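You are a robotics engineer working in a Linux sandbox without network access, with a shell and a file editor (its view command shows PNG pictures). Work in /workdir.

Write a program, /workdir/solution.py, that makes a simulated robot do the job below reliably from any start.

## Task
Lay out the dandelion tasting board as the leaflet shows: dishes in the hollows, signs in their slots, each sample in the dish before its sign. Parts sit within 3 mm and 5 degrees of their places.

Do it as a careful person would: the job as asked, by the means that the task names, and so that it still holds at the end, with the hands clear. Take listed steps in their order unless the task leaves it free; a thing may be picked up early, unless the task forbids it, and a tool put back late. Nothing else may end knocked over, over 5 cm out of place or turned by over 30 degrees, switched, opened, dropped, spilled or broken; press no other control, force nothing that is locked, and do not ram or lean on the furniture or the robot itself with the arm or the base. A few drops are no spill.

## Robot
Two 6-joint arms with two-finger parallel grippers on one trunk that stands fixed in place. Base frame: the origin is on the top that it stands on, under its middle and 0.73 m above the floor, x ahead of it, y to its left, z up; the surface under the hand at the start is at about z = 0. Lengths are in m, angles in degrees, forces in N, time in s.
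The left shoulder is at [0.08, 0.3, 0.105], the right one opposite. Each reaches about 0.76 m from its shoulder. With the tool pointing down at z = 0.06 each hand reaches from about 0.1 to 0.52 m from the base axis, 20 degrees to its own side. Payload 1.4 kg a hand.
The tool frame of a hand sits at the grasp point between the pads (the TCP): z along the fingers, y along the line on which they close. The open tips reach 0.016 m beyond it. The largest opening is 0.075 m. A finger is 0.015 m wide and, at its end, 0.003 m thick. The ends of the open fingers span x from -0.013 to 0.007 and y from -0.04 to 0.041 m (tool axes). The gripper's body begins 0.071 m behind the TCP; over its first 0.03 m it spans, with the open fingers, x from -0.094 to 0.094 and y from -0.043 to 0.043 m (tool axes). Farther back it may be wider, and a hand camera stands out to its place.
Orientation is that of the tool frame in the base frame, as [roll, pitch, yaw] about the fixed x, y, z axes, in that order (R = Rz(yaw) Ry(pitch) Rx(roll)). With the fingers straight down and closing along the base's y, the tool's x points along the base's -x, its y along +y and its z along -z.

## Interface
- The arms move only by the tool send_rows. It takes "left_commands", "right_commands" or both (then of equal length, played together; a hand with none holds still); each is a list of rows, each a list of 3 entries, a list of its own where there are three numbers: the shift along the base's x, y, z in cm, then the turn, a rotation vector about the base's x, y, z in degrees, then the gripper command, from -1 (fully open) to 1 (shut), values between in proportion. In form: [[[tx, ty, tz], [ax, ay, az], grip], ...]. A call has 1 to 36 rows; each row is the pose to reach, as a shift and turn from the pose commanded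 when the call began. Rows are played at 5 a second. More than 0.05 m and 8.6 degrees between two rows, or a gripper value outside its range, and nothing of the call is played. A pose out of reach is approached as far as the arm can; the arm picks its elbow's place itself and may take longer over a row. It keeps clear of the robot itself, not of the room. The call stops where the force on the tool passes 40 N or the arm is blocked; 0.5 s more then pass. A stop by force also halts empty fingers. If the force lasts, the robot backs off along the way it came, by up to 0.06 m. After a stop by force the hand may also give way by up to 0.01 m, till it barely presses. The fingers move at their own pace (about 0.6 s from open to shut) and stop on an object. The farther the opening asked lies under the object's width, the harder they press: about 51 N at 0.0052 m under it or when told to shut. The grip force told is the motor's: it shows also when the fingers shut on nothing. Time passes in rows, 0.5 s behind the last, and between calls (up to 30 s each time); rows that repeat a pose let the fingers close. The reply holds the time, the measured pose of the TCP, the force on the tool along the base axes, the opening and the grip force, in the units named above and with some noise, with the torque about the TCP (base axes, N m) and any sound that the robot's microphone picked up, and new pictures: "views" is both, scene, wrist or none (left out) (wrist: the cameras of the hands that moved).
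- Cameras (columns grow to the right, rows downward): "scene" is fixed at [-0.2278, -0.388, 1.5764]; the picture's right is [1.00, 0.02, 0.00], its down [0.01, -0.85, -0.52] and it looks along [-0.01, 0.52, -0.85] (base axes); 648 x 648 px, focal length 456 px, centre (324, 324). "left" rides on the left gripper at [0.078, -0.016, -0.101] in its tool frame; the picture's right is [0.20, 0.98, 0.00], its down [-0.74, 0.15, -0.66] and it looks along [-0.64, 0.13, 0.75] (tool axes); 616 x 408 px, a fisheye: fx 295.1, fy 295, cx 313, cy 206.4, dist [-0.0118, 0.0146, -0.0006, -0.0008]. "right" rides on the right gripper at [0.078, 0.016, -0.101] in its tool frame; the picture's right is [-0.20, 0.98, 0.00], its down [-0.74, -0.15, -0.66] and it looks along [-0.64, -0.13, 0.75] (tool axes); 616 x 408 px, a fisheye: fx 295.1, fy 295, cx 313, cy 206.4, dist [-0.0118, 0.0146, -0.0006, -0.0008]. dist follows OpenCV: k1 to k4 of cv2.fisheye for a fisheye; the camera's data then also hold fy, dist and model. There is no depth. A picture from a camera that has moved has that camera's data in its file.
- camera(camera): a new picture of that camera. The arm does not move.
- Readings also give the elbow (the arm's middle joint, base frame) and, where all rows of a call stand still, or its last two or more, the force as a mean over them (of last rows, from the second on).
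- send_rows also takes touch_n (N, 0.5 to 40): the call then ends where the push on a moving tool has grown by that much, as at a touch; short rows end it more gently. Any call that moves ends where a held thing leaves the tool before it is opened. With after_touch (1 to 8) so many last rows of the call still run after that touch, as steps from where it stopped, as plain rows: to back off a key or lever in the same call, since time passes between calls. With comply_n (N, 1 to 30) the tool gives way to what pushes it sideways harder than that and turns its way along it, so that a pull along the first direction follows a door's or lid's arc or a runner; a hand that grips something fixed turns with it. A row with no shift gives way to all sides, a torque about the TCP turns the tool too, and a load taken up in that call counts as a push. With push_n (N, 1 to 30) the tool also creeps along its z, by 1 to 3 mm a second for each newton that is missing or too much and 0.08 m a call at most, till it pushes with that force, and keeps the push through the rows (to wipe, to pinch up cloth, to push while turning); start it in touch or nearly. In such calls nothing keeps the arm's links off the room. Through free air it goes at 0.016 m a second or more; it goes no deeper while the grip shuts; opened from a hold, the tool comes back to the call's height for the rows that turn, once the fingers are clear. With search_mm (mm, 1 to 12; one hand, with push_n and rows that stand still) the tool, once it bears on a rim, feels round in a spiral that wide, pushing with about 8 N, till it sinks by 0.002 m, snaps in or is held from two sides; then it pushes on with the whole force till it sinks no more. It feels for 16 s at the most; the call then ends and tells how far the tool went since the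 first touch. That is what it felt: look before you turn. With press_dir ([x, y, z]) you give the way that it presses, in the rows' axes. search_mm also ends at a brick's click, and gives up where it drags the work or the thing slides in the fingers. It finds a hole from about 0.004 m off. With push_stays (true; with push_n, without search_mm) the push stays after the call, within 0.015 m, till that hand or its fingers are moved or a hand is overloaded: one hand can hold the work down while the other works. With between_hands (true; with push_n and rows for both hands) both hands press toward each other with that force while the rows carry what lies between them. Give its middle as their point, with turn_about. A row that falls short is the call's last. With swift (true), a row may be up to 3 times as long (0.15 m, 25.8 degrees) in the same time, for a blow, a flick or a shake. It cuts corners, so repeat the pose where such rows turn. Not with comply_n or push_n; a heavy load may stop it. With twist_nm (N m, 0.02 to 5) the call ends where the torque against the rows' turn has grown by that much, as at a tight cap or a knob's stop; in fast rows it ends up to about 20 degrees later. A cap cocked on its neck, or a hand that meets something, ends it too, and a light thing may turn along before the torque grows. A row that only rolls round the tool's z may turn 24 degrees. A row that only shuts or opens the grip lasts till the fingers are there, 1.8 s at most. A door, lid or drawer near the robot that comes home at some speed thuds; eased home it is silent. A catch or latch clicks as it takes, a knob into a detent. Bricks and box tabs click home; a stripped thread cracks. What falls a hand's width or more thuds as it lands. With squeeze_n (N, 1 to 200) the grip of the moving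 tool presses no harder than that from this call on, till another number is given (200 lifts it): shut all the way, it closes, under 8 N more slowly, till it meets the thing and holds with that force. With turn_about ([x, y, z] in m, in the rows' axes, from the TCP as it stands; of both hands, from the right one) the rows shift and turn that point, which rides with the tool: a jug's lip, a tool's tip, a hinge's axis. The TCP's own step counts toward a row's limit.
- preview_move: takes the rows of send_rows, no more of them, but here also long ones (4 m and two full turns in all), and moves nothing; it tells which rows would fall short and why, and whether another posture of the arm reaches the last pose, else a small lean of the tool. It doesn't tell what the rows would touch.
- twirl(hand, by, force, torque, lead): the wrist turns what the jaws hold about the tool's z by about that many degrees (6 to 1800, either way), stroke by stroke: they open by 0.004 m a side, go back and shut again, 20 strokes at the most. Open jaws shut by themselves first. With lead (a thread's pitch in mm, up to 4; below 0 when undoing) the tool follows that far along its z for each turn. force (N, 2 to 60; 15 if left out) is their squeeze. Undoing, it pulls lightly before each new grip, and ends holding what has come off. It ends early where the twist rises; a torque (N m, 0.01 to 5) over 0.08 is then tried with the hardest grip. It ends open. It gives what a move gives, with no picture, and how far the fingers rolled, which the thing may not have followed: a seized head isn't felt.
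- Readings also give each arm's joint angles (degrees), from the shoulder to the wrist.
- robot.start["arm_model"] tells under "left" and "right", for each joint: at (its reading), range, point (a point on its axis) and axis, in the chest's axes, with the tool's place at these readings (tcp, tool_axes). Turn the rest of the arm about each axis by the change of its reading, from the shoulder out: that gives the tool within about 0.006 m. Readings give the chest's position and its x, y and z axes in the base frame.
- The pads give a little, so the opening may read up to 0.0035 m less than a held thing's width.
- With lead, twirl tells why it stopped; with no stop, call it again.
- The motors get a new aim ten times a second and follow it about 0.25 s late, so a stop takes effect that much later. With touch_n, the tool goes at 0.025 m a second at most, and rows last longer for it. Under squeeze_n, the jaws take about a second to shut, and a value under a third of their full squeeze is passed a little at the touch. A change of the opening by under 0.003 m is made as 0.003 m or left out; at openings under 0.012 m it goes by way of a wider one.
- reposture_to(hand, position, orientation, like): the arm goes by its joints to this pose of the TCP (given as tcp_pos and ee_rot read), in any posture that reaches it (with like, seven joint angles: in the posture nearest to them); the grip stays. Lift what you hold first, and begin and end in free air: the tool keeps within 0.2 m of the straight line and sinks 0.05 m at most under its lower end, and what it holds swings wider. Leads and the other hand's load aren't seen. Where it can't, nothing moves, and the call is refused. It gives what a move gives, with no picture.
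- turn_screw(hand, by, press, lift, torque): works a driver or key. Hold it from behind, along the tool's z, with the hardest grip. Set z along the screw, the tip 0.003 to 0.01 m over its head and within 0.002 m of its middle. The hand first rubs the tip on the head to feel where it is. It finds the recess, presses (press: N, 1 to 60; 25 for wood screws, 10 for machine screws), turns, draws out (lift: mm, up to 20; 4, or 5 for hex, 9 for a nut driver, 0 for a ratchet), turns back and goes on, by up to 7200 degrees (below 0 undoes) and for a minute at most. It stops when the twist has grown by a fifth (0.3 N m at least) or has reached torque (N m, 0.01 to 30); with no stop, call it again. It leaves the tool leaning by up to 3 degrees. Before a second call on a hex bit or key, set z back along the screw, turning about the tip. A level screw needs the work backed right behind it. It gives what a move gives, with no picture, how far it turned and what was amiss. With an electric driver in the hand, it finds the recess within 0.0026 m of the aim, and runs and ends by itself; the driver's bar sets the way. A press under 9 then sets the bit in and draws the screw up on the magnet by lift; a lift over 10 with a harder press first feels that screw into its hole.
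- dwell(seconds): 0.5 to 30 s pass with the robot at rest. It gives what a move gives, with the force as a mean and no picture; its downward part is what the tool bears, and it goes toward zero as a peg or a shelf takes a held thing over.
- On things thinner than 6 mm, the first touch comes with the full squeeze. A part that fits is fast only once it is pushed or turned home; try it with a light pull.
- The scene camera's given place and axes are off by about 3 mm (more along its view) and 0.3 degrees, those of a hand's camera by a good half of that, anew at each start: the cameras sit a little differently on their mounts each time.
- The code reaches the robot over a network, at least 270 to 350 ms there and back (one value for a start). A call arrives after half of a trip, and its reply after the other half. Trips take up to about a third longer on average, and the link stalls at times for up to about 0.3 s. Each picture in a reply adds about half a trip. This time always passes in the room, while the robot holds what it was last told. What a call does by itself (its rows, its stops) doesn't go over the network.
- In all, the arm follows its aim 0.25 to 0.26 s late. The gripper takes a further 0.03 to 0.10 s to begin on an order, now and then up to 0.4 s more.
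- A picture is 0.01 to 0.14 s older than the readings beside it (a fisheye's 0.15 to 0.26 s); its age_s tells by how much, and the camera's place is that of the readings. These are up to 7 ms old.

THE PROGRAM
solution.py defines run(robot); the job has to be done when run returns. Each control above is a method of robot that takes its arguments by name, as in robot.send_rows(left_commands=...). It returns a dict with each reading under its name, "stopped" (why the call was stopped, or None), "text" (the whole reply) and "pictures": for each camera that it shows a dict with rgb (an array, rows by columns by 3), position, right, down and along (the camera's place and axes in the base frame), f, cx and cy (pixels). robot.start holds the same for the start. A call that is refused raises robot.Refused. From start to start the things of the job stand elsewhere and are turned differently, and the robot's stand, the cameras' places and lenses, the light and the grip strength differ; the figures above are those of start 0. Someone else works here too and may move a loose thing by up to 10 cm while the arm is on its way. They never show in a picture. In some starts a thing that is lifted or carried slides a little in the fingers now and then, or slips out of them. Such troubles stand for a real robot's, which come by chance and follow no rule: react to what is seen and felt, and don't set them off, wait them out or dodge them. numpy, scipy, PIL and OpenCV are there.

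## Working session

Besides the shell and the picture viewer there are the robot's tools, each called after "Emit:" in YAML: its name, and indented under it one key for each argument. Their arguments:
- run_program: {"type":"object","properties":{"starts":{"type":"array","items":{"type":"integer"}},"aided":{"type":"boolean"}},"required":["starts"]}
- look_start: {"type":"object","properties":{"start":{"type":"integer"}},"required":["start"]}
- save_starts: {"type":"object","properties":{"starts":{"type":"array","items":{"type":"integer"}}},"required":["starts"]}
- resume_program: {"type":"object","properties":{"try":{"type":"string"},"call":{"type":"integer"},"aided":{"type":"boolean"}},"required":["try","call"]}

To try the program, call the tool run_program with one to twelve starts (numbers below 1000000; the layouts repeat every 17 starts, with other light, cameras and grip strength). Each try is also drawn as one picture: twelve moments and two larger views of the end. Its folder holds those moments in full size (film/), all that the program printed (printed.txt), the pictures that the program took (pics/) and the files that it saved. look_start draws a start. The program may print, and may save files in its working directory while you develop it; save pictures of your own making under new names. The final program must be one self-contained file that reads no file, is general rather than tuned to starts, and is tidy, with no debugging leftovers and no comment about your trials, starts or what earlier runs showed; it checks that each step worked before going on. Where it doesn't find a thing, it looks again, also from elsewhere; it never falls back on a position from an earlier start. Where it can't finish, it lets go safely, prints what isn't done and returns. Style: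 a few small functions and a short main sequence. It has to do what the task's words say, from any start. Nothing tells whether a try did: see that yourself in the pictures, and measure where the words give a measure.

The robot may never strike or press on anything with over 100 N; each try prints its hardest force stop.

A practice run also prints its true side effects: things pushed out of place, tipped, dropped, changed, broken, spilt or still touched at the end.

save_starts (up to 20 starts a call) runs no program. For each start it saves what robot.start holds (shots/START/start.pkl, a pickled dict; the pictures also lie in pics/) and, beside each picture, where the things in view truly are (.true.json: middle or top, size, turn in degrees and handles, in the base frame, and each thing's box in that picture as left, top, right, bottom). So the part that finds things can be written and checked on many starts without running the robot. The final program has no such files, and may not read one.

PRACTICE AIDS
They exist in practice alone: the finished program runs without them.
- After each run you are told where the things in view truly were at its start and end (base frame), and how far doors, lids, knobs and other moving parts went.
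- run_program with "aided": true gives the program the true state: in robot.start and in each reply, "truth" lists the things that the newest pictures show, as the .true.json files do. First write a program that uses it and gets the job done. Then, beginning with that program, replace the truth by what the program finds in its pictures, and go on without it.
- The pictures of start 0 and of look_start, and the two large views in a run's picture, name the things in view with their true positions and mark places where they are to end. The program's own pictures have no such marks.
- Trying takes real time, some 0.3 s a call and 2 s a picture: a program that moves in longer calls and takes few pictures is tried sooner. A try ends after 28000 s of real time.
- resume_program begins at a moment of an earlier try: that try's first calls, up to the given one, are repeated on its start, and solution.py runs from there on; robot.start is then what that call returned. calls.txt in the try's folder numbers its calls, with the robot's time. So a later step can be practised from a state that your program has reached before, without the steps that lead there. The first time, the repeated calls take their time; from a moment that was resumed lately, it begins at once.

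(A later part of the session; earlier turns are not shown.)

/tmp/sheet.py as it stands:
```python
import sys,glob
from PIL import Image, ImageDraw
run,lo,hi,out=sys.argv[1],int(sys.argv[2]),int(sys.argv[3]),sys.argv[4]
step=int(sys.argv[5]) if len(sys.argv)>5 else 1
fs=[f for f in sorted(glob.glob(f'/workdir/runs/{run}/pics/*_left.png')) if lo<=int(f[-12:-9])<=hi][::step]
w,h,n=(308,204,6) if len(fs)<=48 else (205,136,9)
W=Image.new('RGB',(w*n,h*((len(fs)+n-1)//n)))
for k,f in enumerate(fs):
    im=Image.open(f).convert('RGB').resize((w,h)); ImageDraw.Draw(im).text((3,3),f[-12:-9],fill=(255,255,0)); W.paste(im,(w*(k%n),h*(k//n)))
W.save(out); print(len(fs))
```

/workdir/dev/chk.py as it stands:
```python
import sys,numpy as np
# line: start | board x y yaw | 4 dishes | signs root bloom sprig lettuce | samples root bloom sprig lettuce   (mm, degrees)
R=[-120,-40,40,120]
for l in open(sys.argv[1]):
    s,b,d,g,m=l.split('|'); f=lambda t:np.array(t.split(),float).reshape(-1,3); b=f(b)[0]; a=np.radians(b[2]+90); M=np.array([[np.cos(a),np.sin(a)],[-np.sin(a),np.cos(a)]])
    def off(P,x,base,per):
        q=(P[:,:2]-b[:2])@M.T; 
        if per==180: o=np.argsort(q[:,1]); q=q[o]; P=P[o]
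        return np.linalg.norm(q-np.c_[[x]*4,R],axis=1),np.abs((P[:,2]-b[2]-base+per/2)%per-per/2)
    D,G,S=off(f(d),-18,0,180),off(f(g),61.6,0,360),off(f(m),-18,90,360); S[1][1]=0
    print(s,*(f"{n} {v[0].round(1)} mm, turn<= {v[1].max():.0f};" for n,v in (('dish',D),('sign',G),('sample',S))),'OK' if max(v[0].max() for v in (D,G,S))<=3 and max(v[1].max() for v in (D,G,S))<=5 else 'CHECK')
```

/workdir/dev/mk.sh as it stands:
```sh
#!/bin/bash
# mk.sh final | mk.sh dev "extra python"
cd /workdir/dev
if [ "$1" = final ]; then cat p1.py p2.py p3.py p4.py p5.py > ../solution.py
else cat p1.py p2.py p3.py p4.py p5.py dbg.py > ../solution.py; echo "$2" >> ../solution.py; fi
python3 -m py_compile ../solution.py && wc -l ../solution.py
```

Emit:
run_program:
  starts: [211,212,213,214,215,216,217,218,219,220]
  aided: false

```text
start 211: the program ran to its end; ended at 1023 s after 302 calls; force stops 0; side effects: none; picture: runs/028_start211/film.png
truly, at the start (base frame, m): tasting board middle [0.389, 0.331, 0.013], turned -89.0 degrees; tasting dish middle [0.218, 0.532, 0.011], turned -108.0 degrees; lettuce sign middle [0.432, 0.028, 0.038], turned -65.0 degrees; lettuce heart middle [0.206, 0.056, 0.014], turned -6.0 degrees; tasting dish middle [0.242, 0.661, 0.011], turned -84.0 degrees; leaf sign middle [0.458, 0.106, 0.038], turned -65.0 degrees; dandelion leaf sprig middle [0.212, 0.361, 0.01], turned -55.0 degrees; tasting dish middle [0.431, 0.546, 0.011], turned -93.0 degrees; flower sign middle [0.483, 0.051, 0.038], turned -65.0 degrees; dandelion bloom middle [0.293, 0.046, 0.009], turned -64.0 degrees; tasting dish middle [0.397, 0.671, 0.011], turned -88.0 degrees; root sign middle [0.407, 0.082, 0.038], turned -65.0 degrees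; root stick middle [0.247, 0.18, 0.01], turned 101.0 degrees; mill hopper middle [0.452, -0.255, 0.023], turned -90.0 degrees; grounds drawer middle [0.298, -0.246, 0.024], turned -86.0 degrees; spindle cap middle [0.377, -0.135, 0.009], turned -90.0 degrees
truly, at the end (base frame, m): tasting board middle [0.389, 0.331, 0.013], turned -89.0 degrees; tasting dish middle [0.371, 0.211, 0.031], turned -89.0 degrees; lettuce sign middle [0.449, 0.452, 0.042], turned -90.0 degrees; lettuce heart middle [0.37, 0.451, 0.038], turned 0.0 degrees; tasting dish middle [0.37, 0.291, 0.031], turned -89.0 degrees; leaf sign middle [0.449, 0.372, 0.042], turned -89.0 degrees; dandelion leaf sprig middle [0.37, 0.371, 0.034], turned 1.0 degrees; tasting dish middle [0.369, 0.37, 0.031], turned -89.0 degrees; flower sign middle [0.452, 0.292, 0.042], turned -89.0 degrees; dandelion bloom middle [0.37, 0.292, 0.033], turned -110.0 degrees; tasting dish middle [0.37, 0.452, 0.031], turned -89.0 degrees; root sign middle [0.452, 0.212, 0.042], turned -89.0 degrees; root stick middle [0.372, 0.211, 0.034], turned 1.0 degrees; mill hopper middle [0.452, -0.255, 0.023], turned -90.0 degrees; grounds drawer middle [0.298, -0.246, 0.024], turned -86.0 degrees; spindle cap middle [0.377, -0.135, 0.009], turned -90.0 degrees
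The board is laid out.

start 212: the program ran to its end; ended at 1236 s after 405 calls; force stops 0; side effects: none; picture: runs/028_start212/film.png
truly, at the start (base frame, m): tasting board middle [0.344, 0.172, 0.013], turned -92.0 degrees; tasting dish middle [0.248, 0.399, 0.011], turned -86.0 degrees; lettuce sign middle [0.438, -0.113, 0.038], turned -95.0 degrees; lettuce heart middle [0.146, -0.123, 0.014], turned -42.0 degrees; tasting dish middle [0.195, 0.507, 0.011], turned -105.0 degrees; leaf sign middle [0.499, -0.058, 0.038], turned -95.0 degrees; dandelion leaf sprig middle [0.143, 0.216, 0.01], turned -88.0 degrees; tasting dish middle [0.37, 0.399, 0.011], turned -93.0 degrees; flower sign middle [0.494, -0.118, 0.038], turned -95.0 degrees; dandelion bloom middle [0.291, -0.069, 0.009], turned -93.0 degrees; tasting dish middle [0.349, 0.51, 0.011], turned -82.0 degrees; root sign middle [0.443, -0.054, 0.038], turned -95.0 degrees; root stick middle [0.2, 0.059, 0.01], turned 86.0 degrees; spindle cap middle [0.327, -0.285, 0.009], turned -90.0 degrees; mill hopper middle [0.402, -0.405, 0.023], turned -90.0 degrees; tasting leaflet middle [0.564, 0.215, 0.133], turned -86.0 degrees
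truly, at the end (base frame, m): tasting board middle [0.344, 0.172, 0.013], turned -92.0 degrees; tasting dish middle [0.32, 0.052, 0.031], turned -92.0 degrees; lettuce sign middle [0.41, 0.289, 0.042], turned -94.0 degrees; lettuce heart middle [0.331, 0.293, 0.038], turned -3.0 degrees; tasting dish middle [0.33, 0.293, 0.031], turned -93.0 degrees; leaf sign middle [0.407, 0.209, 0.042], turned -93.0 degrees; dandelion leaf sprig middle [0.327, 0.213, 0.034], turned -1.0 degrees; tasting dish middle [0.323, 0.133, 0.031], turned -92.0 degrees; flower sign middle [0.404, 0.129, 0.042], turned -92.0 degrees; dandelion bloom middle [0.323, 0.134, 0.033], turned -123.0 degrees; tasting dish middle [0.327, 0.213, 0.031], turned -92.0 degrees; root sign middle [0.4, 0.049, 0.042], turned -92.0 degrees; root stick middle [0.32, 0.052, 0.034], turned -2.0 degrees; spindle cap middle [0.327, -0.285, 0.009], turned -90.0 degrees; mill hopper middle [0.402, -0.405, 0.023], turned -90.0 degrees; spacer collar middle [0.237, -0.285, 0.008], turned -90.0 degrees
Trying again: the dish for the root is no longer where it was
The board is laid out.

start 213: the program ran to its end; ended at 1006 s after 298 calls; force stops 0; side effects: none; picture: runs/028_start213/film.png
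truly, at the start (base frame, m): tasting board middle [0.414, 0.307, 0.013], turned -94.0 degrees; tasting dish middle [0.259, 0.535, 0.011], turned -90.0 degrees; lettuce sign middle [0.463, -0.018, 0.038], turned -57.0 degrees; lettuce heart middle [0.195, 0.146, 0.014], turned -31.0 degrees; tasting dish middle [0.248, 0.643, 0.011], turned -124.0 degrees; leaf sign middle [0.478, 0.063, 0.038], turned -57.0 degrees; dandelion leaf sprig middle [0.243, 0.418, 0.01], turned -105.0 degrees; tasting dish middle [0.463, 0.531, 0.011], turned -84.0 degrees; flower sign middle [0.51, 0.013, 0.038], turned -57.0 degrees; dandelion bloom middle [0.357, 0.031, 0.009], turned -111.0 degrees; tasting dish middle [0.432, 0.63, 0.011], turned -94.0 degrees; root sign middle [0.43, 0.033, 0.038], turned -57.0 degrees; root stick middle [0.246, 0.293, 0.01], turned 51.0 degrees; mill hopper middle [0.452, -0.255, 0.023], turned -90.0 degrees; grounds drawer middle [0.298, -0.246, 0.024], turned -86.0 degrees; spindle cap middle [0.377, -0.135, 0.009], turned -90.0 degrees
truly, at the end (base frame, m): tasting board middle [0.414, 0.307, 0.013], turned -94.0 degrees; tasting dish middle [0.386, 0.189, 0.031], turned -94.0 degrees; lettuce sign middle [0.483, 0.422, 0.042], turned -94.0 degrees; lettuce heart middle [0.404, 0.428, 0.038], turned -5.0 degrees; tasting dish middle [0.392, 0.268, 0.031], turned 86.0 degrees; leaf sign middle [0.477, 0.342, 0.042], turned -95.0 degrees; dandelion leaf sprig middle [0.398, 0.349, 0.034], turned -3.0 degrees; tasting dish middle [0.398, 0.348, 0.031], turned -94.0 degrees; flower sign middle [0.472, 0.262, 0.042], turned -95.0 degrees; dandelion bloom middle [0.392, 0.267, 0.033], turned 17.0 degrees; tasting dish middle [0.406, 0.429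, 0.031], turned -94.0 degrees; root sign middle [0.466, 0.182, 0.042], turned -94.0 degrees; root stick middle [0.386, 0.188, 0.034], turned -4.0 degrees; mill hopper middle [0.452, -0.255, 0.023], turned -90.0 degrees; grounds drawer middle [0.298, -0.246, 0.024], turned -86.0 degrees; spindle cap middle [0.377, -0.135, 0.009], turned -90.0 degrees
The board is laid out.

start 214: the program ran to its end; ended at 1001 s after 299 calls; force stops 0; side effects: none; picture: runs/028_start214/film.png
truly, at the start (base frame, m): tasting board middle [0.393, 0.368, 0.013], turned -94.0 degrees; tasting dish middle [0.294, 0.607, 0.011], turned -90.0 degrees; lettuce sign middle [0.399, 0.025, 0.038], turned -92.0 degrees; lettuce heart middle [0.184, 0.131, 0.014], turned -36.0 degrees; tasting dish middle [0.305, 0.687, 0.011], turned -105.0 degrees; leaf sign middle [0.457, 0.083, 0.038], turned -92.0 degrees; dandelion leaf sprig middle [0.231, 0.448, 0.01], turned -55.0 degrees; tasting dish middle [0.423, 0.593, 0.011], turned -87.0 degrees; flower sign middle [0.455, 0.023, 0.038], turned -92.0 degrees; dandelion bloom middle [0.311, 0.084, 0.009], turned -102.0 degrees; tasting dish middle [0.469, 0.712, 0.011], turned -70.0 degrees; root sign middle [0.401, 0.085, 0.038], turned -92.0 degrees; root stick middle [0.226, 0.324, 0.01], turned 90.0 degrees; mill hopper middle [0.452, -0.205, 0.023], turned -90.0 degrees; grounds drawer middle [0.298, -0.196, 0.024], turned -86.0 degrees; burr spindle middle [0.447, -0.505, 0.073], turned -90.0 degrees
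truly, at the end (base frame, m): tasting board middle [0.393, 0.368, 0.013], turned -94.0 degrees; tasting dish middle [0.366, 0.25, 0.031], turned -94.0 degrees; lettuce sign middle [0.462, 0.483, 0.042], turned -94.0 degrees; lettuce heart middle [0.384, 0.489, 0.038], turned -4.0 degrees; tasting dish middle [0.378, 0.41, 0.031], turned -94.0 degrees; leaf sign middle [0.457, 0.403, 0.042], turned -95.0 degrees; dandelion leaf sprig middle [0.378, 0.409, 0.034], turned -4.0 degrees; tasting dish middle [0.372, 0.33, 0.031], turned -94.0 degrees; flower sign middle [0.451, 0.324, 0.042], turned -94.0 degrees; dandelion bloom middle [0.371, 0.33, 0.033], turned 21.0 degrees; tasting dish middle [0.384, 0.489, 0.031], turned -94.0 degrees; root sign middle [0.446, 0.244, 0.042], turned -94.0 degrees; root stick middle [0.367, 0.25, 0.034], turned -4.0 degrees; mill hopper middle [0.452, -0.205, 0.023], turned -90.0 degrees; grounds drawer middle [0.298, -0.196, 0.024], turned -86.0 degrees; burr spindle middle [0.447, -0.505, 0.073], turned -90.0 degrees
The board is laid out.

start 215: the program ran to its end; ended at 1153 s after 341 calls; force stops 0; side effects: none; picture: runs/028_start215/film.png
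truly, at the start (base frame, m): tasting board middle [0.399, 0.362, 0.013], turned -92.0 degrees; tasting dish middle [0.306, 0.596, 0.011], turned -82.0 degrees; lettuce sign middle [0.431, 0.032, 0.038], turned -65.0 degrees; lettuce heart middle [0.236, 0.042, 0.014], turned -12.0 degrees; tasting dish middle [0.303, 0.708, 0.011], turned -128.0 degrees; leaf sign middle [0.457, 0.11, 0.038], turned -65.0 degrees; dandelion leaf sprig middle [0.237, 0.459, 0.01], turned -120.0 degrees; tasting dish middle [0.433, 0.59, 0.011], turned -92.0 degrees; flower sign middle [0.482, 0.056, 0.038], turned -65.0 degrees; tasting dish middle [0.551, 0.674, 0.011], turned -86.0 degrees; root sign middle [0.406, 0.087, 0.038], turned -65.0 degrees; root stick middle [0.248, 0.248, 0.01], turned 88.0 degrees; mill hopper middle [0.452, -0.205, 0.023], turned -90.0 degrees; grounds drawer middle [0.298, -0.196, 0.024], turned -86.0 degrees; burr spindle middle [0.447, -0.505, 0.073], turned -90.0 degrees; spindle holder middle [0.447, -0.505, 0.01], turned -90.0 degrees
truly, at the end (base frame, m): tasting board middle [0.399, 0.362, 0.013], turned -92.0 degrees; tasting dish middle [0.375, 0.243, 0.031], turned -92.0 degrees; lettuce sign middle [0.464, 0.479, 0.042], turned -92.0 degrees; lettuce heart middle [0.385, 0.483, 0.038], turned -2.0 degrees; tasting dish middle [0.378, 0.323, 0.031], turned -92.0 degrees; leaf sign middle [0.462, 0.4, 0.042], turned -93.0 degrees; dandelion leaf sprig middle [0.382, 0.402, 0.034], turned 0.0 degrees; tasting dish middle [0.381, 0.403, 0.031], turned -92.0 degrees; flower sign middle [0.459, 0.319, 0.042], turned -93.0 degrees; dandelion bloom middle [0.378, 0.322, 0.033], turned 63.0 degrees; tasting dish middle [0.386, 0.483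, 0.031], turned -93.0 degrees; root sign middle [0.456, 0.24, 0.042], turned -93.0 degrees; root stick middle [0.375, 0.243, 0.034], turned -2.0 degrees; mill hopper middle [0.452, -0.205, 0.023], turned -90.0 degrees; grounds drawer middle [0.298, -0.196, 0.024], turned -86.0 degrees; burr spindle middle [0.447, -0.505, 0.073], turned -90.0 degrees
The board is laid out.

start 216: the program ran to its end; ended at 1831 s after 516 calls; force stops 0; side effects: none; picture: runs/028_start216/film.png
truly, at the start (base frame, m): tasting board middle [0.385, 0.225, 0.013], turned -91.0 degrees; tasting dish middle [0.188, 0.427, 0.011], turned -53.0 degrees; lettuce sign middle [0.493, -0.112, 0.038], turned -70.0 degrees; lettuce heart middle [0.157, 0.04, 0.014], turned 19.0 degrees; tasting dish middle [0.302, 0.527, 0.011], turned -83.0 degrees; leaf sign middle [0.525, -0.036, 0.038], turned -70.0 degrees; dandelion leaf sprig middle [0.254, 0.285, 0.01], turned -94.0 degrees; tasting dish middle [0.415, 0.443, 0.011], turned -90.0 degrees; flower sign middle [0.545, -0.092, 0.038], turned -70.0 degrees; dandelion bloom middle [0.284, -0.001, 0.009], turned -57.0 degrees; tasting dish middle [0.449, 0.521, 0.011], turned -97.0 degrees; root sign middle [0.472, -0.055, 0.038], turned -70.0 degrees; root stick middle [0.214, 0.155, 0.01], turned 103.0 degrees; mill hopper middle [0.452, -0.355, 0.023], turned -90.0 degrees; spindle cap middle [0.377, -0.235, 0.009], turned -90.0 degrees; grounds drawer middle [0.298, -0.346, 0.024], turned -86.0 degrees
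truly, at the end (base frame, m): tasting board middle [0.386, 0.225, 0.013], turned -91.0 degrees; tasting dish middle [0.364, 0.106, 0.031], turned -91.0 degrees; lettuce sign middle [0.45, 0.343, 0.042], turned -92.0 degrees; lettuce heart middle [0.369, 0.346, 0.038], turned -2.0 degrees; tasting dish middle [0.366, 0.185, 0.031], turned -91.0 degrees; leaf sign middle [0.447, 0.263, 0.042], turned -91.0 degrees; dandelion leaf sprig middle [0.368, 0.265, 0.034], turned 1.0 degrees; tasting dish middle [0.368, 0.265, 0.031], turned -91.0 degrees; flower sign middle [0.172, 0.314, 0.003], turned 23.0 degrees; dandelion bloom middle [0.366, 0.185, 0.033], turned -81.0 degrees; tasting dish middle [0.371, 0.346, 0.031], turned -92.0 degrees; root sign middle [0.445, 0.103, 0.042], turned -92.0 degrees; root stick middle [0.363, 0.105, 0.034], turned -1.0 degrees; mill hopper middle [0.452, -0.355, 0.023], turned -90.0 degrees; spindle cap middle [0.377, -0.235, 0.009], turned -90.0 degrees; grounds drawer middle [0.298, -0.346, 0.024], turned -86.0 degrees
Trying again: the bloom sign does not go in
Trying again: the bloom sign does not go in
Trying again: the bloom sign is no longer where it was
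Trying again: no grasp takes the bloom sign to its place
Trying again: no grasp takes the bloom sign to its place
Trying again: no grasp takes the bloom sign to its place
Trying again: no grasp takes the bloom sign to its place
Trying again: no grasp takes the bloom sign to its place
Trying again: no grasp takes the bloom sign to its place
Trying again: no grasp takes the bloom sign to its place
Not in its place: bloom sign

start 217: the program ran to its end; ended at 996 s after 303 calls; force stops 0; side effects: none; picture: runs/028_start217/film.png
truly, at the start (base frame, m): tasting board middle [0.426, 0.321, 0.013], turned -90.0 degrees; tasting dish middle [0.197, 0.527, 0.011], turned -116.0 degrees; lettuce sign middle [0.384, 0.041, 0.038], turned -102.0 degrees; lettuce heart middle [0.237, 0.032, 0.014], turned -8.0 degrees; tasting dish middle [0.266, 0.626, 0.011], turned -84.0 degrees; leaf sign middle [0.452, 0.088, 0.038], turned -102.0 degrees; dandelion leaf sprig middle [0.303, 0.455, 0.01], turned -93.0 degrees; tasting dish middle [0.431, 0.551, 0.011], turned -78.0 degrees; flower sign middle [0.439, 0.029, 0.038], turned -102.0 degrees; dandelion bloom middle [0.227, 0.197, 0.009], turned -99.0 degrees; tasting dish middle [0.521, 0.633, 0.011], turned -86.0 degrees; root sign middle [0.397, 0.1, 0.038], turned -102.0 degrees; root stick middle [0.288, 0.221, 0.01], turned 73.0 degrees; mill hopper middle [0.452, -0.255, 0.023], turned -90.0 degrees; grounds drawer middle [0.298, -0.246, 0.024], turned -86.0 degrees; spindle cap middle [0.377, -0.135, 0.009], turned -90.0 degrees
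truly, at the end (base frame, m): tasting board middle [0.426, 0.321, 0.013], turned -90.0 degrees; tasting dish middle [0.407, 0.281, 0.031], turned -90.0 degrees; lettuce sign middle [0.487, 0.44, 0.042], turned -90.0 degrees; lettuce heart middle [0.406, 0.441, 0.038], turned 0.0 degrees; tasting dish middle [0.406, 0.201, 0.031], turned -90.0 degrees; leaf sign middle [0.486, 0.36, 0.042], turned -90.0 degrees; dandelion leaf sprig middle [0.406, 0.36, 0.034], turned 1.0 degrees; tasting dish middle [0.407, 0.36, 0.031], turned -90.0 degrees; flower sign middle [0.488, 0.281, 0.042], turned -89.0 degrees; dandelion bloom middle [0.407, 0.282, 0.033], turned -158.0 degrees; tasting dish middle [0.408, 0.441, 0.031], turned -90.0 degrees; root sign middle [0.486, 0.201, 0.042], turned -90.0 degrees; root stick middle [0.406, 0.201, 0.034], turned 0.0 degrees; mill hopper middle [0.452, -0.255, 0.023], turned -90.0 degrees; grounds drawer middle [0.298, -0.246, 0.024], turned -86.0 degrees; spindle cap middle [0.377, -0.135, 0.009], turned -90.0 degrees
The board is laid out.

start 218: the program ran to its end; ended at 1068 s after 311 calls; force stops 0; side effects: none; picture: runs/028_start218/film.png
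truly, at the start (base frame, m): tasting board middle [0.388, 0.361, 0.013], turned -89.0 degrees; tasting dish middle [0.226, 0.596, 0.011], turned -69.0 degrees; lettuce sign middle [0.393, 0.033, 0.038], turned -85.0 degrees; tasting dish middle [0.302, 0.704, 0.011], turned -100.0 degrees; leaf sign middle [0.444, 0.097, 0.038], turned -85.0 degrees; dandelion leaf sprig middle [0.239, 0.464, 0.01], turned -85.0 degrees; tasting dish middle [0.506, 0.612, 0.011], turned -91.0 degrees; flower sign middle [0.449, 0.037, 0.038], turned -85.0 degrees; dandelion bloom middle [0.296, 0.109, 0.009], turned -129.0 degrees; tasting dish middle [0.375, 0.618, 0.011], turned -98.0 degrees; root sign middle [0.389, 0.092, 0.038], turned -85.0 degrees; root stick middle [0.226, 0.344, 0.01], turned 114.0 degrees; mill hopper middle [0.452, -0.205, 0.023], turned -90.0 degrees; grounds drawer middle [0.298, -0.196, 0.024], turned -86.0 degrees; burr spindle middle [0.447, -0.505, 0.073], turned -90.0 degrees; tasting leaflet middle [0.631, 0.294, 0.133], turned -89.0 degrees
truly, at the end (base frame, m): tasting board middle [0.388, 0.361, 0.013], turned -89.0 degrees; tasting dish middle [0.37, 0.242, 0.031], turned -89.0 degrees; lettuce sign middle [0.448, 0.482, 0.042], turned -89.0 degrees; lettuce heart middle [0.368, 0.482, 0.038], turned 1.0 degrees; tasting dish middle [0.369, 0.402, 0.031], turned 91.0 degrees; leaf sign middle [0.449, 0.402, 0.042], turned -89.0 degrees; dandelion leaf sprig middle [0.369, 0.402, 0.034], turned 1.0 degrees; tasting dish middle [0.368, 0.482, 0.031], turned -89.0 degrees; flower sign middle [0.451, 0.323, 0.042], turned -89.0 degrees; dandelion bloom middle [0.369, 0.321, 0.033], turned 12.0 degrees; tasting dish middle [0.37, 0.322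, 0.031], turned -89.0 degrees; root sign middle [0.451, 0.242, 0.042], turned -90.0 degrees; root stick middle [0.371, 0.241, 0.034], turned 1.0 degrees; mill hopper middle [0.452, -0.205, 0.023], turned -90.0 degrees; grounds drawer middle [0.298, -0.196, 0.024], turned -86.0 degrees; burr spindle middle [0.447, -0.505, 0.073], turned -90.0 degrees
Trying again: the dish for the bloom is no longer where it was
Trying again: stopped in row 8 (left hand): the held thing left the tool; the commanded pose is now the measured one
The board is laid out.

start 219: the program ran to its end; ended at 1015 s after 297 calls; force stops 0; side effects: none; picture: runs/028_start219/film.png
truly, at the start (base frame, m): tasting board middle [0.393, 0.376, 0.013], turned -90.0 degrees; tasting dish middle [0.178, 0.565, 0.011], turned -84.0 degrees; lettuce sign middle [0.432, 0.022, 0.038], turned -70.0 degrees; lettuce heart middle [0.291, 0.035, 0.014], turned 26.0 degrees; tasting dish middle [0.294, 0.655, 0.011], turned -106.0 degrees; leaf sign middle [0.464, 0.098, 0.038], turned -70.0 degrees; dandelion leaf sprig middle [0.19, 0.424, 0.01], turned -52.0 degrees; tasting dish middle [0.464, 0.606, 0.011], turned -83.0 degrees; flower sign middle [0.485, 0.042, 0.038], turned -70.0 degrees; dandelion bloom middle [0.284, 0.12, 0.009], turned -122.0 degrees; tasting dish middle [0.516, 0.71, 0.011], turned -58.0 degrees; root sign middle [0.412, 0.079, 0.038], turned -70.0 degrees; root stick middle [0.261, 0.323, 0.01], turned 83.0 degrees; mill hopper middle [0.452, -0.205, 0.023], turned -90.0 degrees; grounds drawer middle [0.298, -0.196, 0.024], turned -86.0 degrees; burr spindle middle [0.447, -0.505, 0.073], turned -90.0 degrees
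truly, at the end (base frame, m): tasting board middle [0.393, 0.376, 0.013], turned -90.0 degrees; tasting dish middle [0.374, 0.256, 0.031], turned -90.0 degrees; lettuce sign middle [0.455, 0.497, 0.042], turned -91.0 degrees; lettuce heart middle [0.374, 0.496, 0.038], turned 0.0 degrees; tasting dish middle [0.375, 0.336, 0.031], turned -90.0 degrees; leaf sign middle [0.454, 0.416, 0.042], turned -90.0 degrees; dandelion leaf sprig middle [0.374, 0.416, 0.034], turned 1.0 degrees; tasting dish middle [0.375, 0.416, 0.031], turned -89.0 degrees; flower sign middle [0.455, 0.337, 0.042], turned -89.0 degrees; dandelion bloom middle [0.374, 0.336, 0.033], turned 0.0 degrees; tasting dish middle [0.375, 0.497, 0.031], turned -90.0 degrees; root sign middle [0.456, 0.256, 0.042], turned -90.0 degrees; root stick middle [0.375, 0.257, 0.034], turned 0.0 degrees; mill hopper middle [0.452, -0.205, 0.023], turned -90.0 degrees; grounds drawer middle [0.298, -0.196, 0.024], turned -86.0 degrees; burr spindle middle [0.447, -0.505, 0.073], turned -90.0 degrees
The board is laid out.

start 220: the program ran to its end; ended at 920 s after 274 calls; force stops 0; side effects: none; picture: runs/028_start220/film.png
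truly, at the start (base frame, m): tasting board middle [0.403, 0.32, 0.013], turned -93.0 degrees; tasting dish middle [0.283, 0.552, 0.011], turned -83.0 degrees; lettuce sign middle [0.389, 0.045, 0.038], turned -90.0 degrees; lettuce heart middle [0.241, 0.012, 0.014], turned 20.0 degrees; tasting dish middle [0.276, 0.664, 0.011], turned -94.0 degrees; leaf sign middle [0.445, 0.105, 0.038], turned -90.0 degrees; dandelion leaf sprig middle [0.24, 0.412, 0.01], turned -79.0 degrees; tasting dish middle [0.485, 0.545, 0.011], turned -85.0 degrees; flower sign middle [0.445, 0.045, 0.038], turned -90.0 degrees; dandelion bloom middle [0.315, 0.09, 0.009], turned -106.0 degrees; tasting dish middle [0.468, 0.663, 0.011], turned -95.0 degrees; root sign middle [0.389, 0.105, 0.038], turned -90.0 degrees; root stick middle [0.238, 0.285, 0.01], turned 72.0 degrees; mill hopper middle [0.452, -0.255, 0.023], turned -90.0 degrees; grounds drawer middle [0.298, -0.246, 0.024], turned -86.0 degrees; spindle cap middle [0.377, -0.135, 0.009], turned -90.0 degrees
truly, at the end (base frame, m): tasting board middle [0.403, 0.32, 0.013], turned -93.0 degrees; tasting dish middle [0.379, 0.2, 0.031], turned -93.0 degrees; lettuce sign middle [0.468, 0.437, 0.042], turned -93.0 degrees; lettuce heart middle [0.39, 0.441, 0.038], turned -2.0 degrees; tasting dish middle [0.382, 0.281, 0.031], turned -93.0 degrees; leaf sign middle [0.467, 0.357, 0.042], turned -93.0 degrees; dandelion leaf sprig middle [0.385, 0.36, 0.034], turned -2.0 degrees; tasting dish middle [0.386, 0.36, 0.031], turned -92.0 degrees; flower sign middle [0.463, 0.277, 0.042], turned -94.0 degrees; dandelion bloom middle [0.382, 0.28, 0.033], turned 26.0 degrees; tasting dish middle [0.391, 0.441, 0.031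], turned -92.0 degrees; root sign middle [0.459, 0.197, 0.042], turned -93.0 degrees; root stick middle [0.379, 0.201, 0.034], turned -2.0 degrees; mill hopper middle [0.452, -0.255, 0.023], turned -90.0 degrees; grounds drawer middle [0.298, -0.246, 0.024], turned -86.0 degrees; spindle cap middle [0.377, -0.135, 0.009], turned -90.0 degrees
The board is laid out.
```

```bash
cd /workdir/dev; cat > r28.txt <<'E'
211|389 331 -89|371 211 -89 370 291 -89 369 370 -89 370 452 -89|452 212 -89 452 292 -89 449 372 -89 449 452 -90|372 211 1 370 292 -110 370 371 1 370 451 0
212|344 172 -92|320 52 -92 330 293 -93 323 133 -92 327 213 -92|400 49 -92 404 129 -92 407 209 -93 410 289 -94|320 52 -2 323 134 -123 327 213 -1 331 293 -3
213|414 307 -94|386 189 -94 392 268 86 398 348 -94 406 429 -94|466 182 -94 472 262 -95 477 342 -95 483 422 -94|386 188 -4 392 267 17 398 349 -3 404 428 -5
214|393 368 -94|366 250 -94 378 410 -94 372 330 -94 384 489 -94|446 244 -94 451 324 -94 457 403 -95 462 483 -94|367 250 -4 371 330 21 378 409 -4 384 489 -4
215|399 362 -92|375 243 -92 378 323 -92 381 403 -92 386 483 -93|456 240 -93 459 319 -93 462 400 -93 464 479 -92|375 243 -2 378 322 63 382 402 0 385 483 -2
217|426 321 -90|407 281 -90 406 201 -90 407 360 -90 408 441 -90|486 201 -90 488 281 -89 486 360 -90 487 440 -90|406 201 0 407 282 -158 406 360 1 406 441 0
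218|388 361 -89|370 242 -89 369 402 91 368 482 -89 370 322 -89|451 242 -90 451 323 -89 449 402 -89 448 482 -89|371 241 1 369 321 12 369 402 1 368 482 1
219|393 376 -90|374 256 -90 375 336 -90 375 416 -89 375 497 -90|456 256 -90 455 337 -89 454 416 -90 455 497 -91|375 257 0 374 336 0 374 416 1 374 496 0
220|403 320 -93|379 200 -93 382 281 -93 386 360 -92 391 441 -92|459 197 -93 463 277 -94 467 357 -93 468 437 -93|379 201 -2 382 280 26 385 360 -2 390 441 -2
E
python3 chk.py r28.txt; python3 chk2.py r28.txt; cd ..; python3 /tmp/sheet.py 028_start216 170 265 /tmp/s216a.png; python3 /tmp/sheet.py 028_start216 266 350 /tmp/s216b.png
```

```text
211 dish [2.1 1.7 1.5 1.7] mm, turn<= 0; sign [0.7 0.7 0.9 0.5] mm, turn<= 1; sample [1.1 2.1 0.4 1.1] mm, turn<= 1; OK
212 dish [2.  1.7 0.6 0.5] mm, turn<= 1; sign [1.7 0.9 0.8 0.8] mm, turn<= 2; sample [2.  2.1 0.6 0.9] mm, turn<= 1; OK
213 dish [1.7 1.3 0.8 1.9] mm, turn<= 0; sign [1.5 1.  1.4 0.9] mm, turn<= 1; sample [1.8 1.8 1.2 0.4] mm, turn<= 1; OK
214 dish [0.8 0.7 0.9 0.6] mm, turn<= 0; sign [0.1 0.7 0.7 0.9] mm, turn<= 1; sample [0.6 1.4 0.2 0.6] mm, turn<= 0; OK
215 dish [1.8 1.7 1.5 0.9] mm, turn<= 1; sign [0.4 0.9 0.2 1.1] mm, turn<= 1; sample [1.8 1.7 0.7 0.5] mm, turn<= 2; OK
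217 dish [2.  1.  1.4 0. ] mm, turn<= 0; sign [1.6 0.4 1.9 1.2] mm, turn<= 1; sample [2.  1.4 2.2 2. ] mm, turn<= 1; OK
218 dish [2.5 1.5 1.4 1.3] mm, turn<= 0; sign [0.7 1.2 0.1 0.5] mm, turn<= 1; sample [1.1 1.7 1.4 1.3] mm, turn<= 0; OK
219 dish [1. 0. 0. 1.] mm, turn<= 1; sign [1.4 1.1 0.6 1.1] mm, turn<= 1; sample [1. 1. 1. 1.] mm, turn<= 1; OK
220 dish [1.1 0.9 1.4 0.4] mm, turn<= 1; sign [0.8 0.6 0.5 2.8] mm, turn<= 1; sample [0.3 1.4 2.3 1.3] mm, turn<= 1; OK
211 yaw -89.3 dish<=1.6 sign<=1.2 samples [0.2 1.6 0.2 0.8] turn<=1 OK
212 yaw -92.4 dish<=1.1 sign<=0.5 samples [0.9 1.8 0.6 0.7] turn<=1 OK
213 yaw -94.3 dish<=1.8 sign<=1.0 samples [0.8 1.4 1.1 0.6] turn<=1 OK
214 yaw -94.1 dish<=0.8 sign<=0.8 samples [0.9 1.1 0.4 0.7] turn<=0 OK
215 yaw -92.2 dish<=1.2 sign<=1.0 samples [1.1 1.3 0.7 0.5] turn<=2 OK
217 yaw -90.2 dish<=1.1 sign<=1.4 samples [1.1 1.3 1.9 2. ] turn<=1 OK
218 yaw -89.3 dish<=1.5 sign<=1.3 samples [0.4 1.4 0.9 0.9] turn<=0 OK
219 yaw -89.9 dish<=1.5 sign<=1.0 samples [0.9 1.3 1.1 0.9] turn<=1 OK
220 yaw -92.6 dish<=1.1 sign<=1.6 samples [0.5 1.1 1.6 0.6] turn<=1 OK
dish mean [[-0.9, 0.0], [-0.6, 0.2], [-0.5, -0.0], [0.4, 0.6]] sd [[0.4, 0.5], [0.4, 0.3], [0.5, 0.6], [0.6, 0.4]]
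sign mean [[0.1, -0.1], [0.5, 0.1], [-0.3, -0.2], [-0.5, -0.1]] sd [[0.4, 0.3], [0.5, 0.4], [0.7, 0.3], [0.6, 0.3]]
sample mean [[-0.4, 0.0], [-1.0, 0.1], [-0.6, -0.0], [-0.3, 0.3]] sd [[0.5, 0.4], [0.3, 0.9], [0.6, 0.6], [0.8, 0.3]]
sample - half dish: mean [[0.01, 0.03], [-0.64, -0.01], [-0.36, -0.02], [-0.46, -0.04]] sd [[0.46, 0.51], [0.35, 0.88], [0.65, 0.55], [0.81, 0.37]]
sample - dish: mean [[0.45, 0.01], [-0.32, -0.12], [-0.11, -0.0], [-0.66, -0.35]] sd [[0.49, 0.67], [0.48, 0.87], [0.75, 0.66], [0.93, 0.49]]
bloom x [-1.2 -1.  -0.5 -1.  -1.1 -0.4 -1.4 -1.3 -0.9] dish x [-1.2 -1.  -0.6  0.  -1.1 -0.4 -0.4 -0.3 -1. ]
65
64
```

View /tmp/s216a.png

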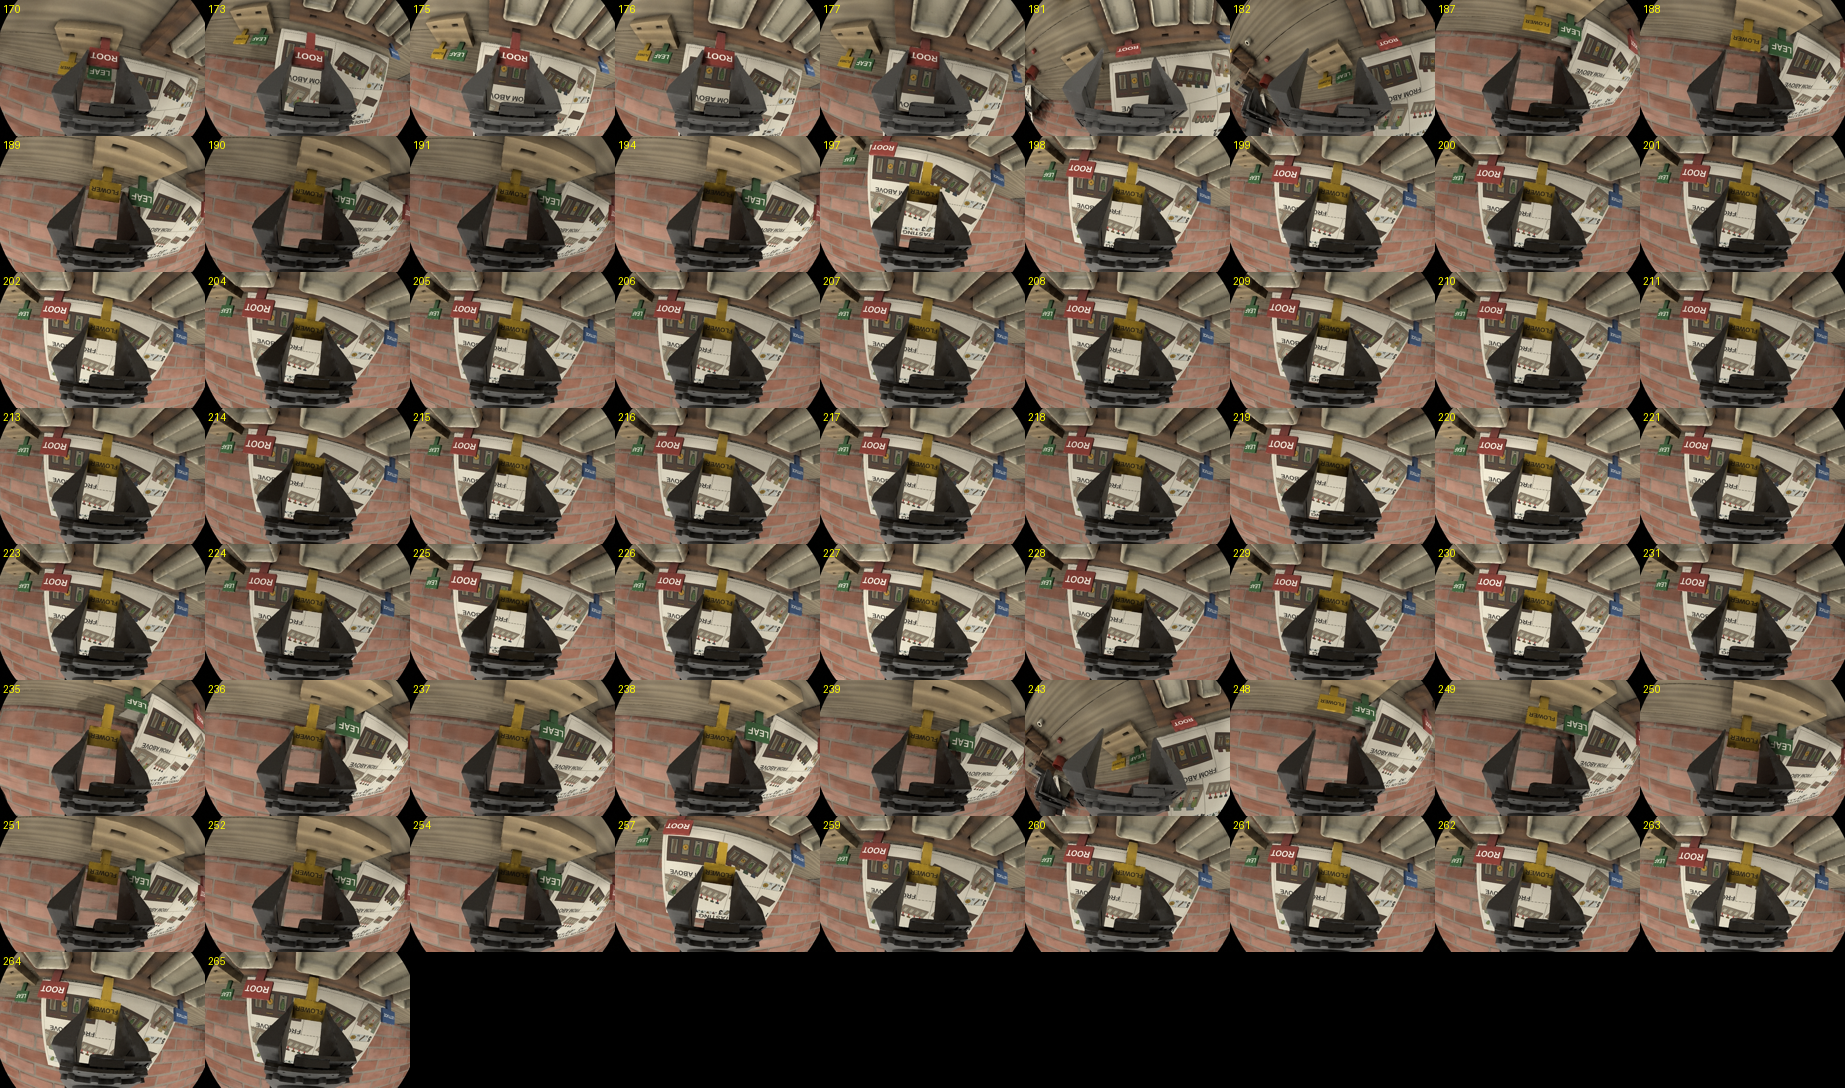

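View /tmp/s216b.png

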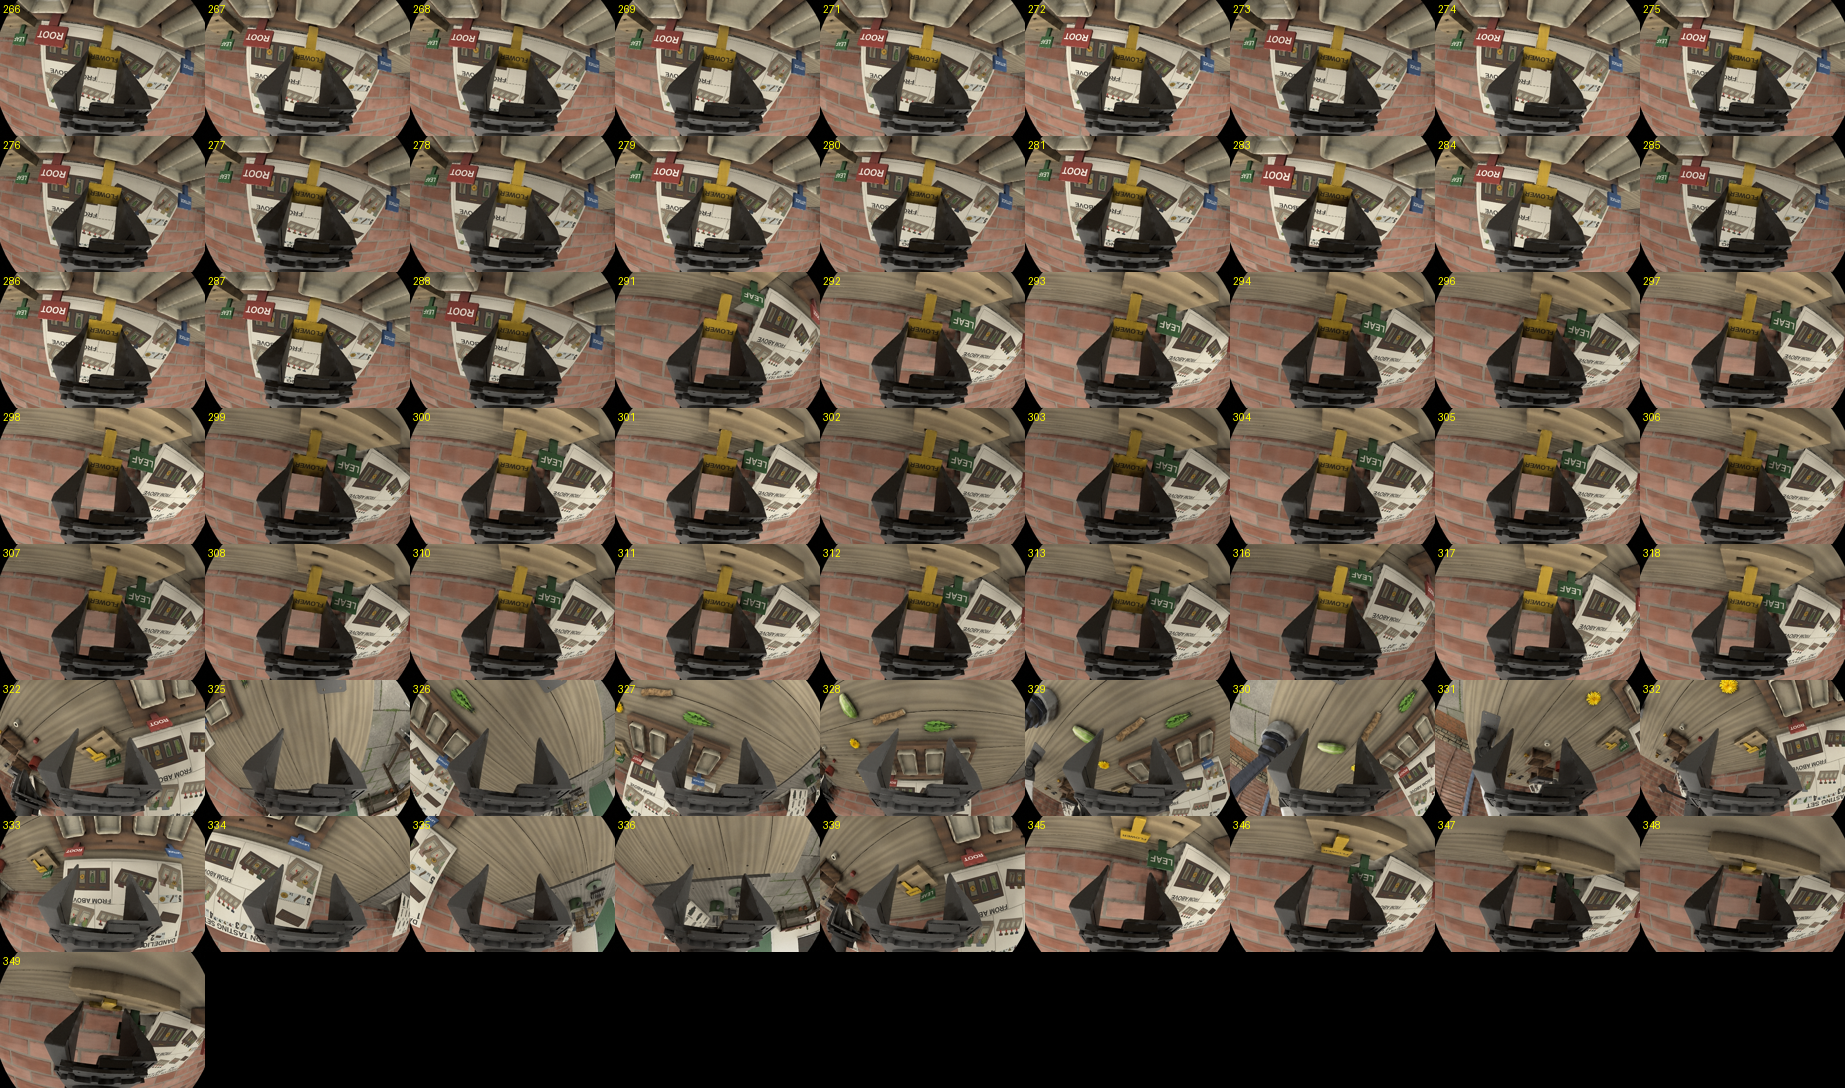

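```bash
cd /workdir; python3 - <<'E'
import cv2,numpy as np
ims=[]
for c in (198,201,204,209,214,219,262,263,268,273,278,283):
    im=cv2.imread(f'runs/028_start216/pics/{c:03d}_left.png')[20:210,220:420]; im=cv2.resize(im,None,fx=2.2,fy=2.2,interpolation=cv2.INTER_CUBIC); cv2.putText(im,str(c),(5,20),0,.7,(0,255,255),2); ims.append(im)
cv2.imwrite('/tmp/z.png',np.vstack([np.hstack(ims[k:k+4]) for k in range(0,12,4)]))
E
cd dev; ./mk.sh dev "ONLY=lambda b,p: p not in b.samples"
```

```text
1528 ../solution.py
```

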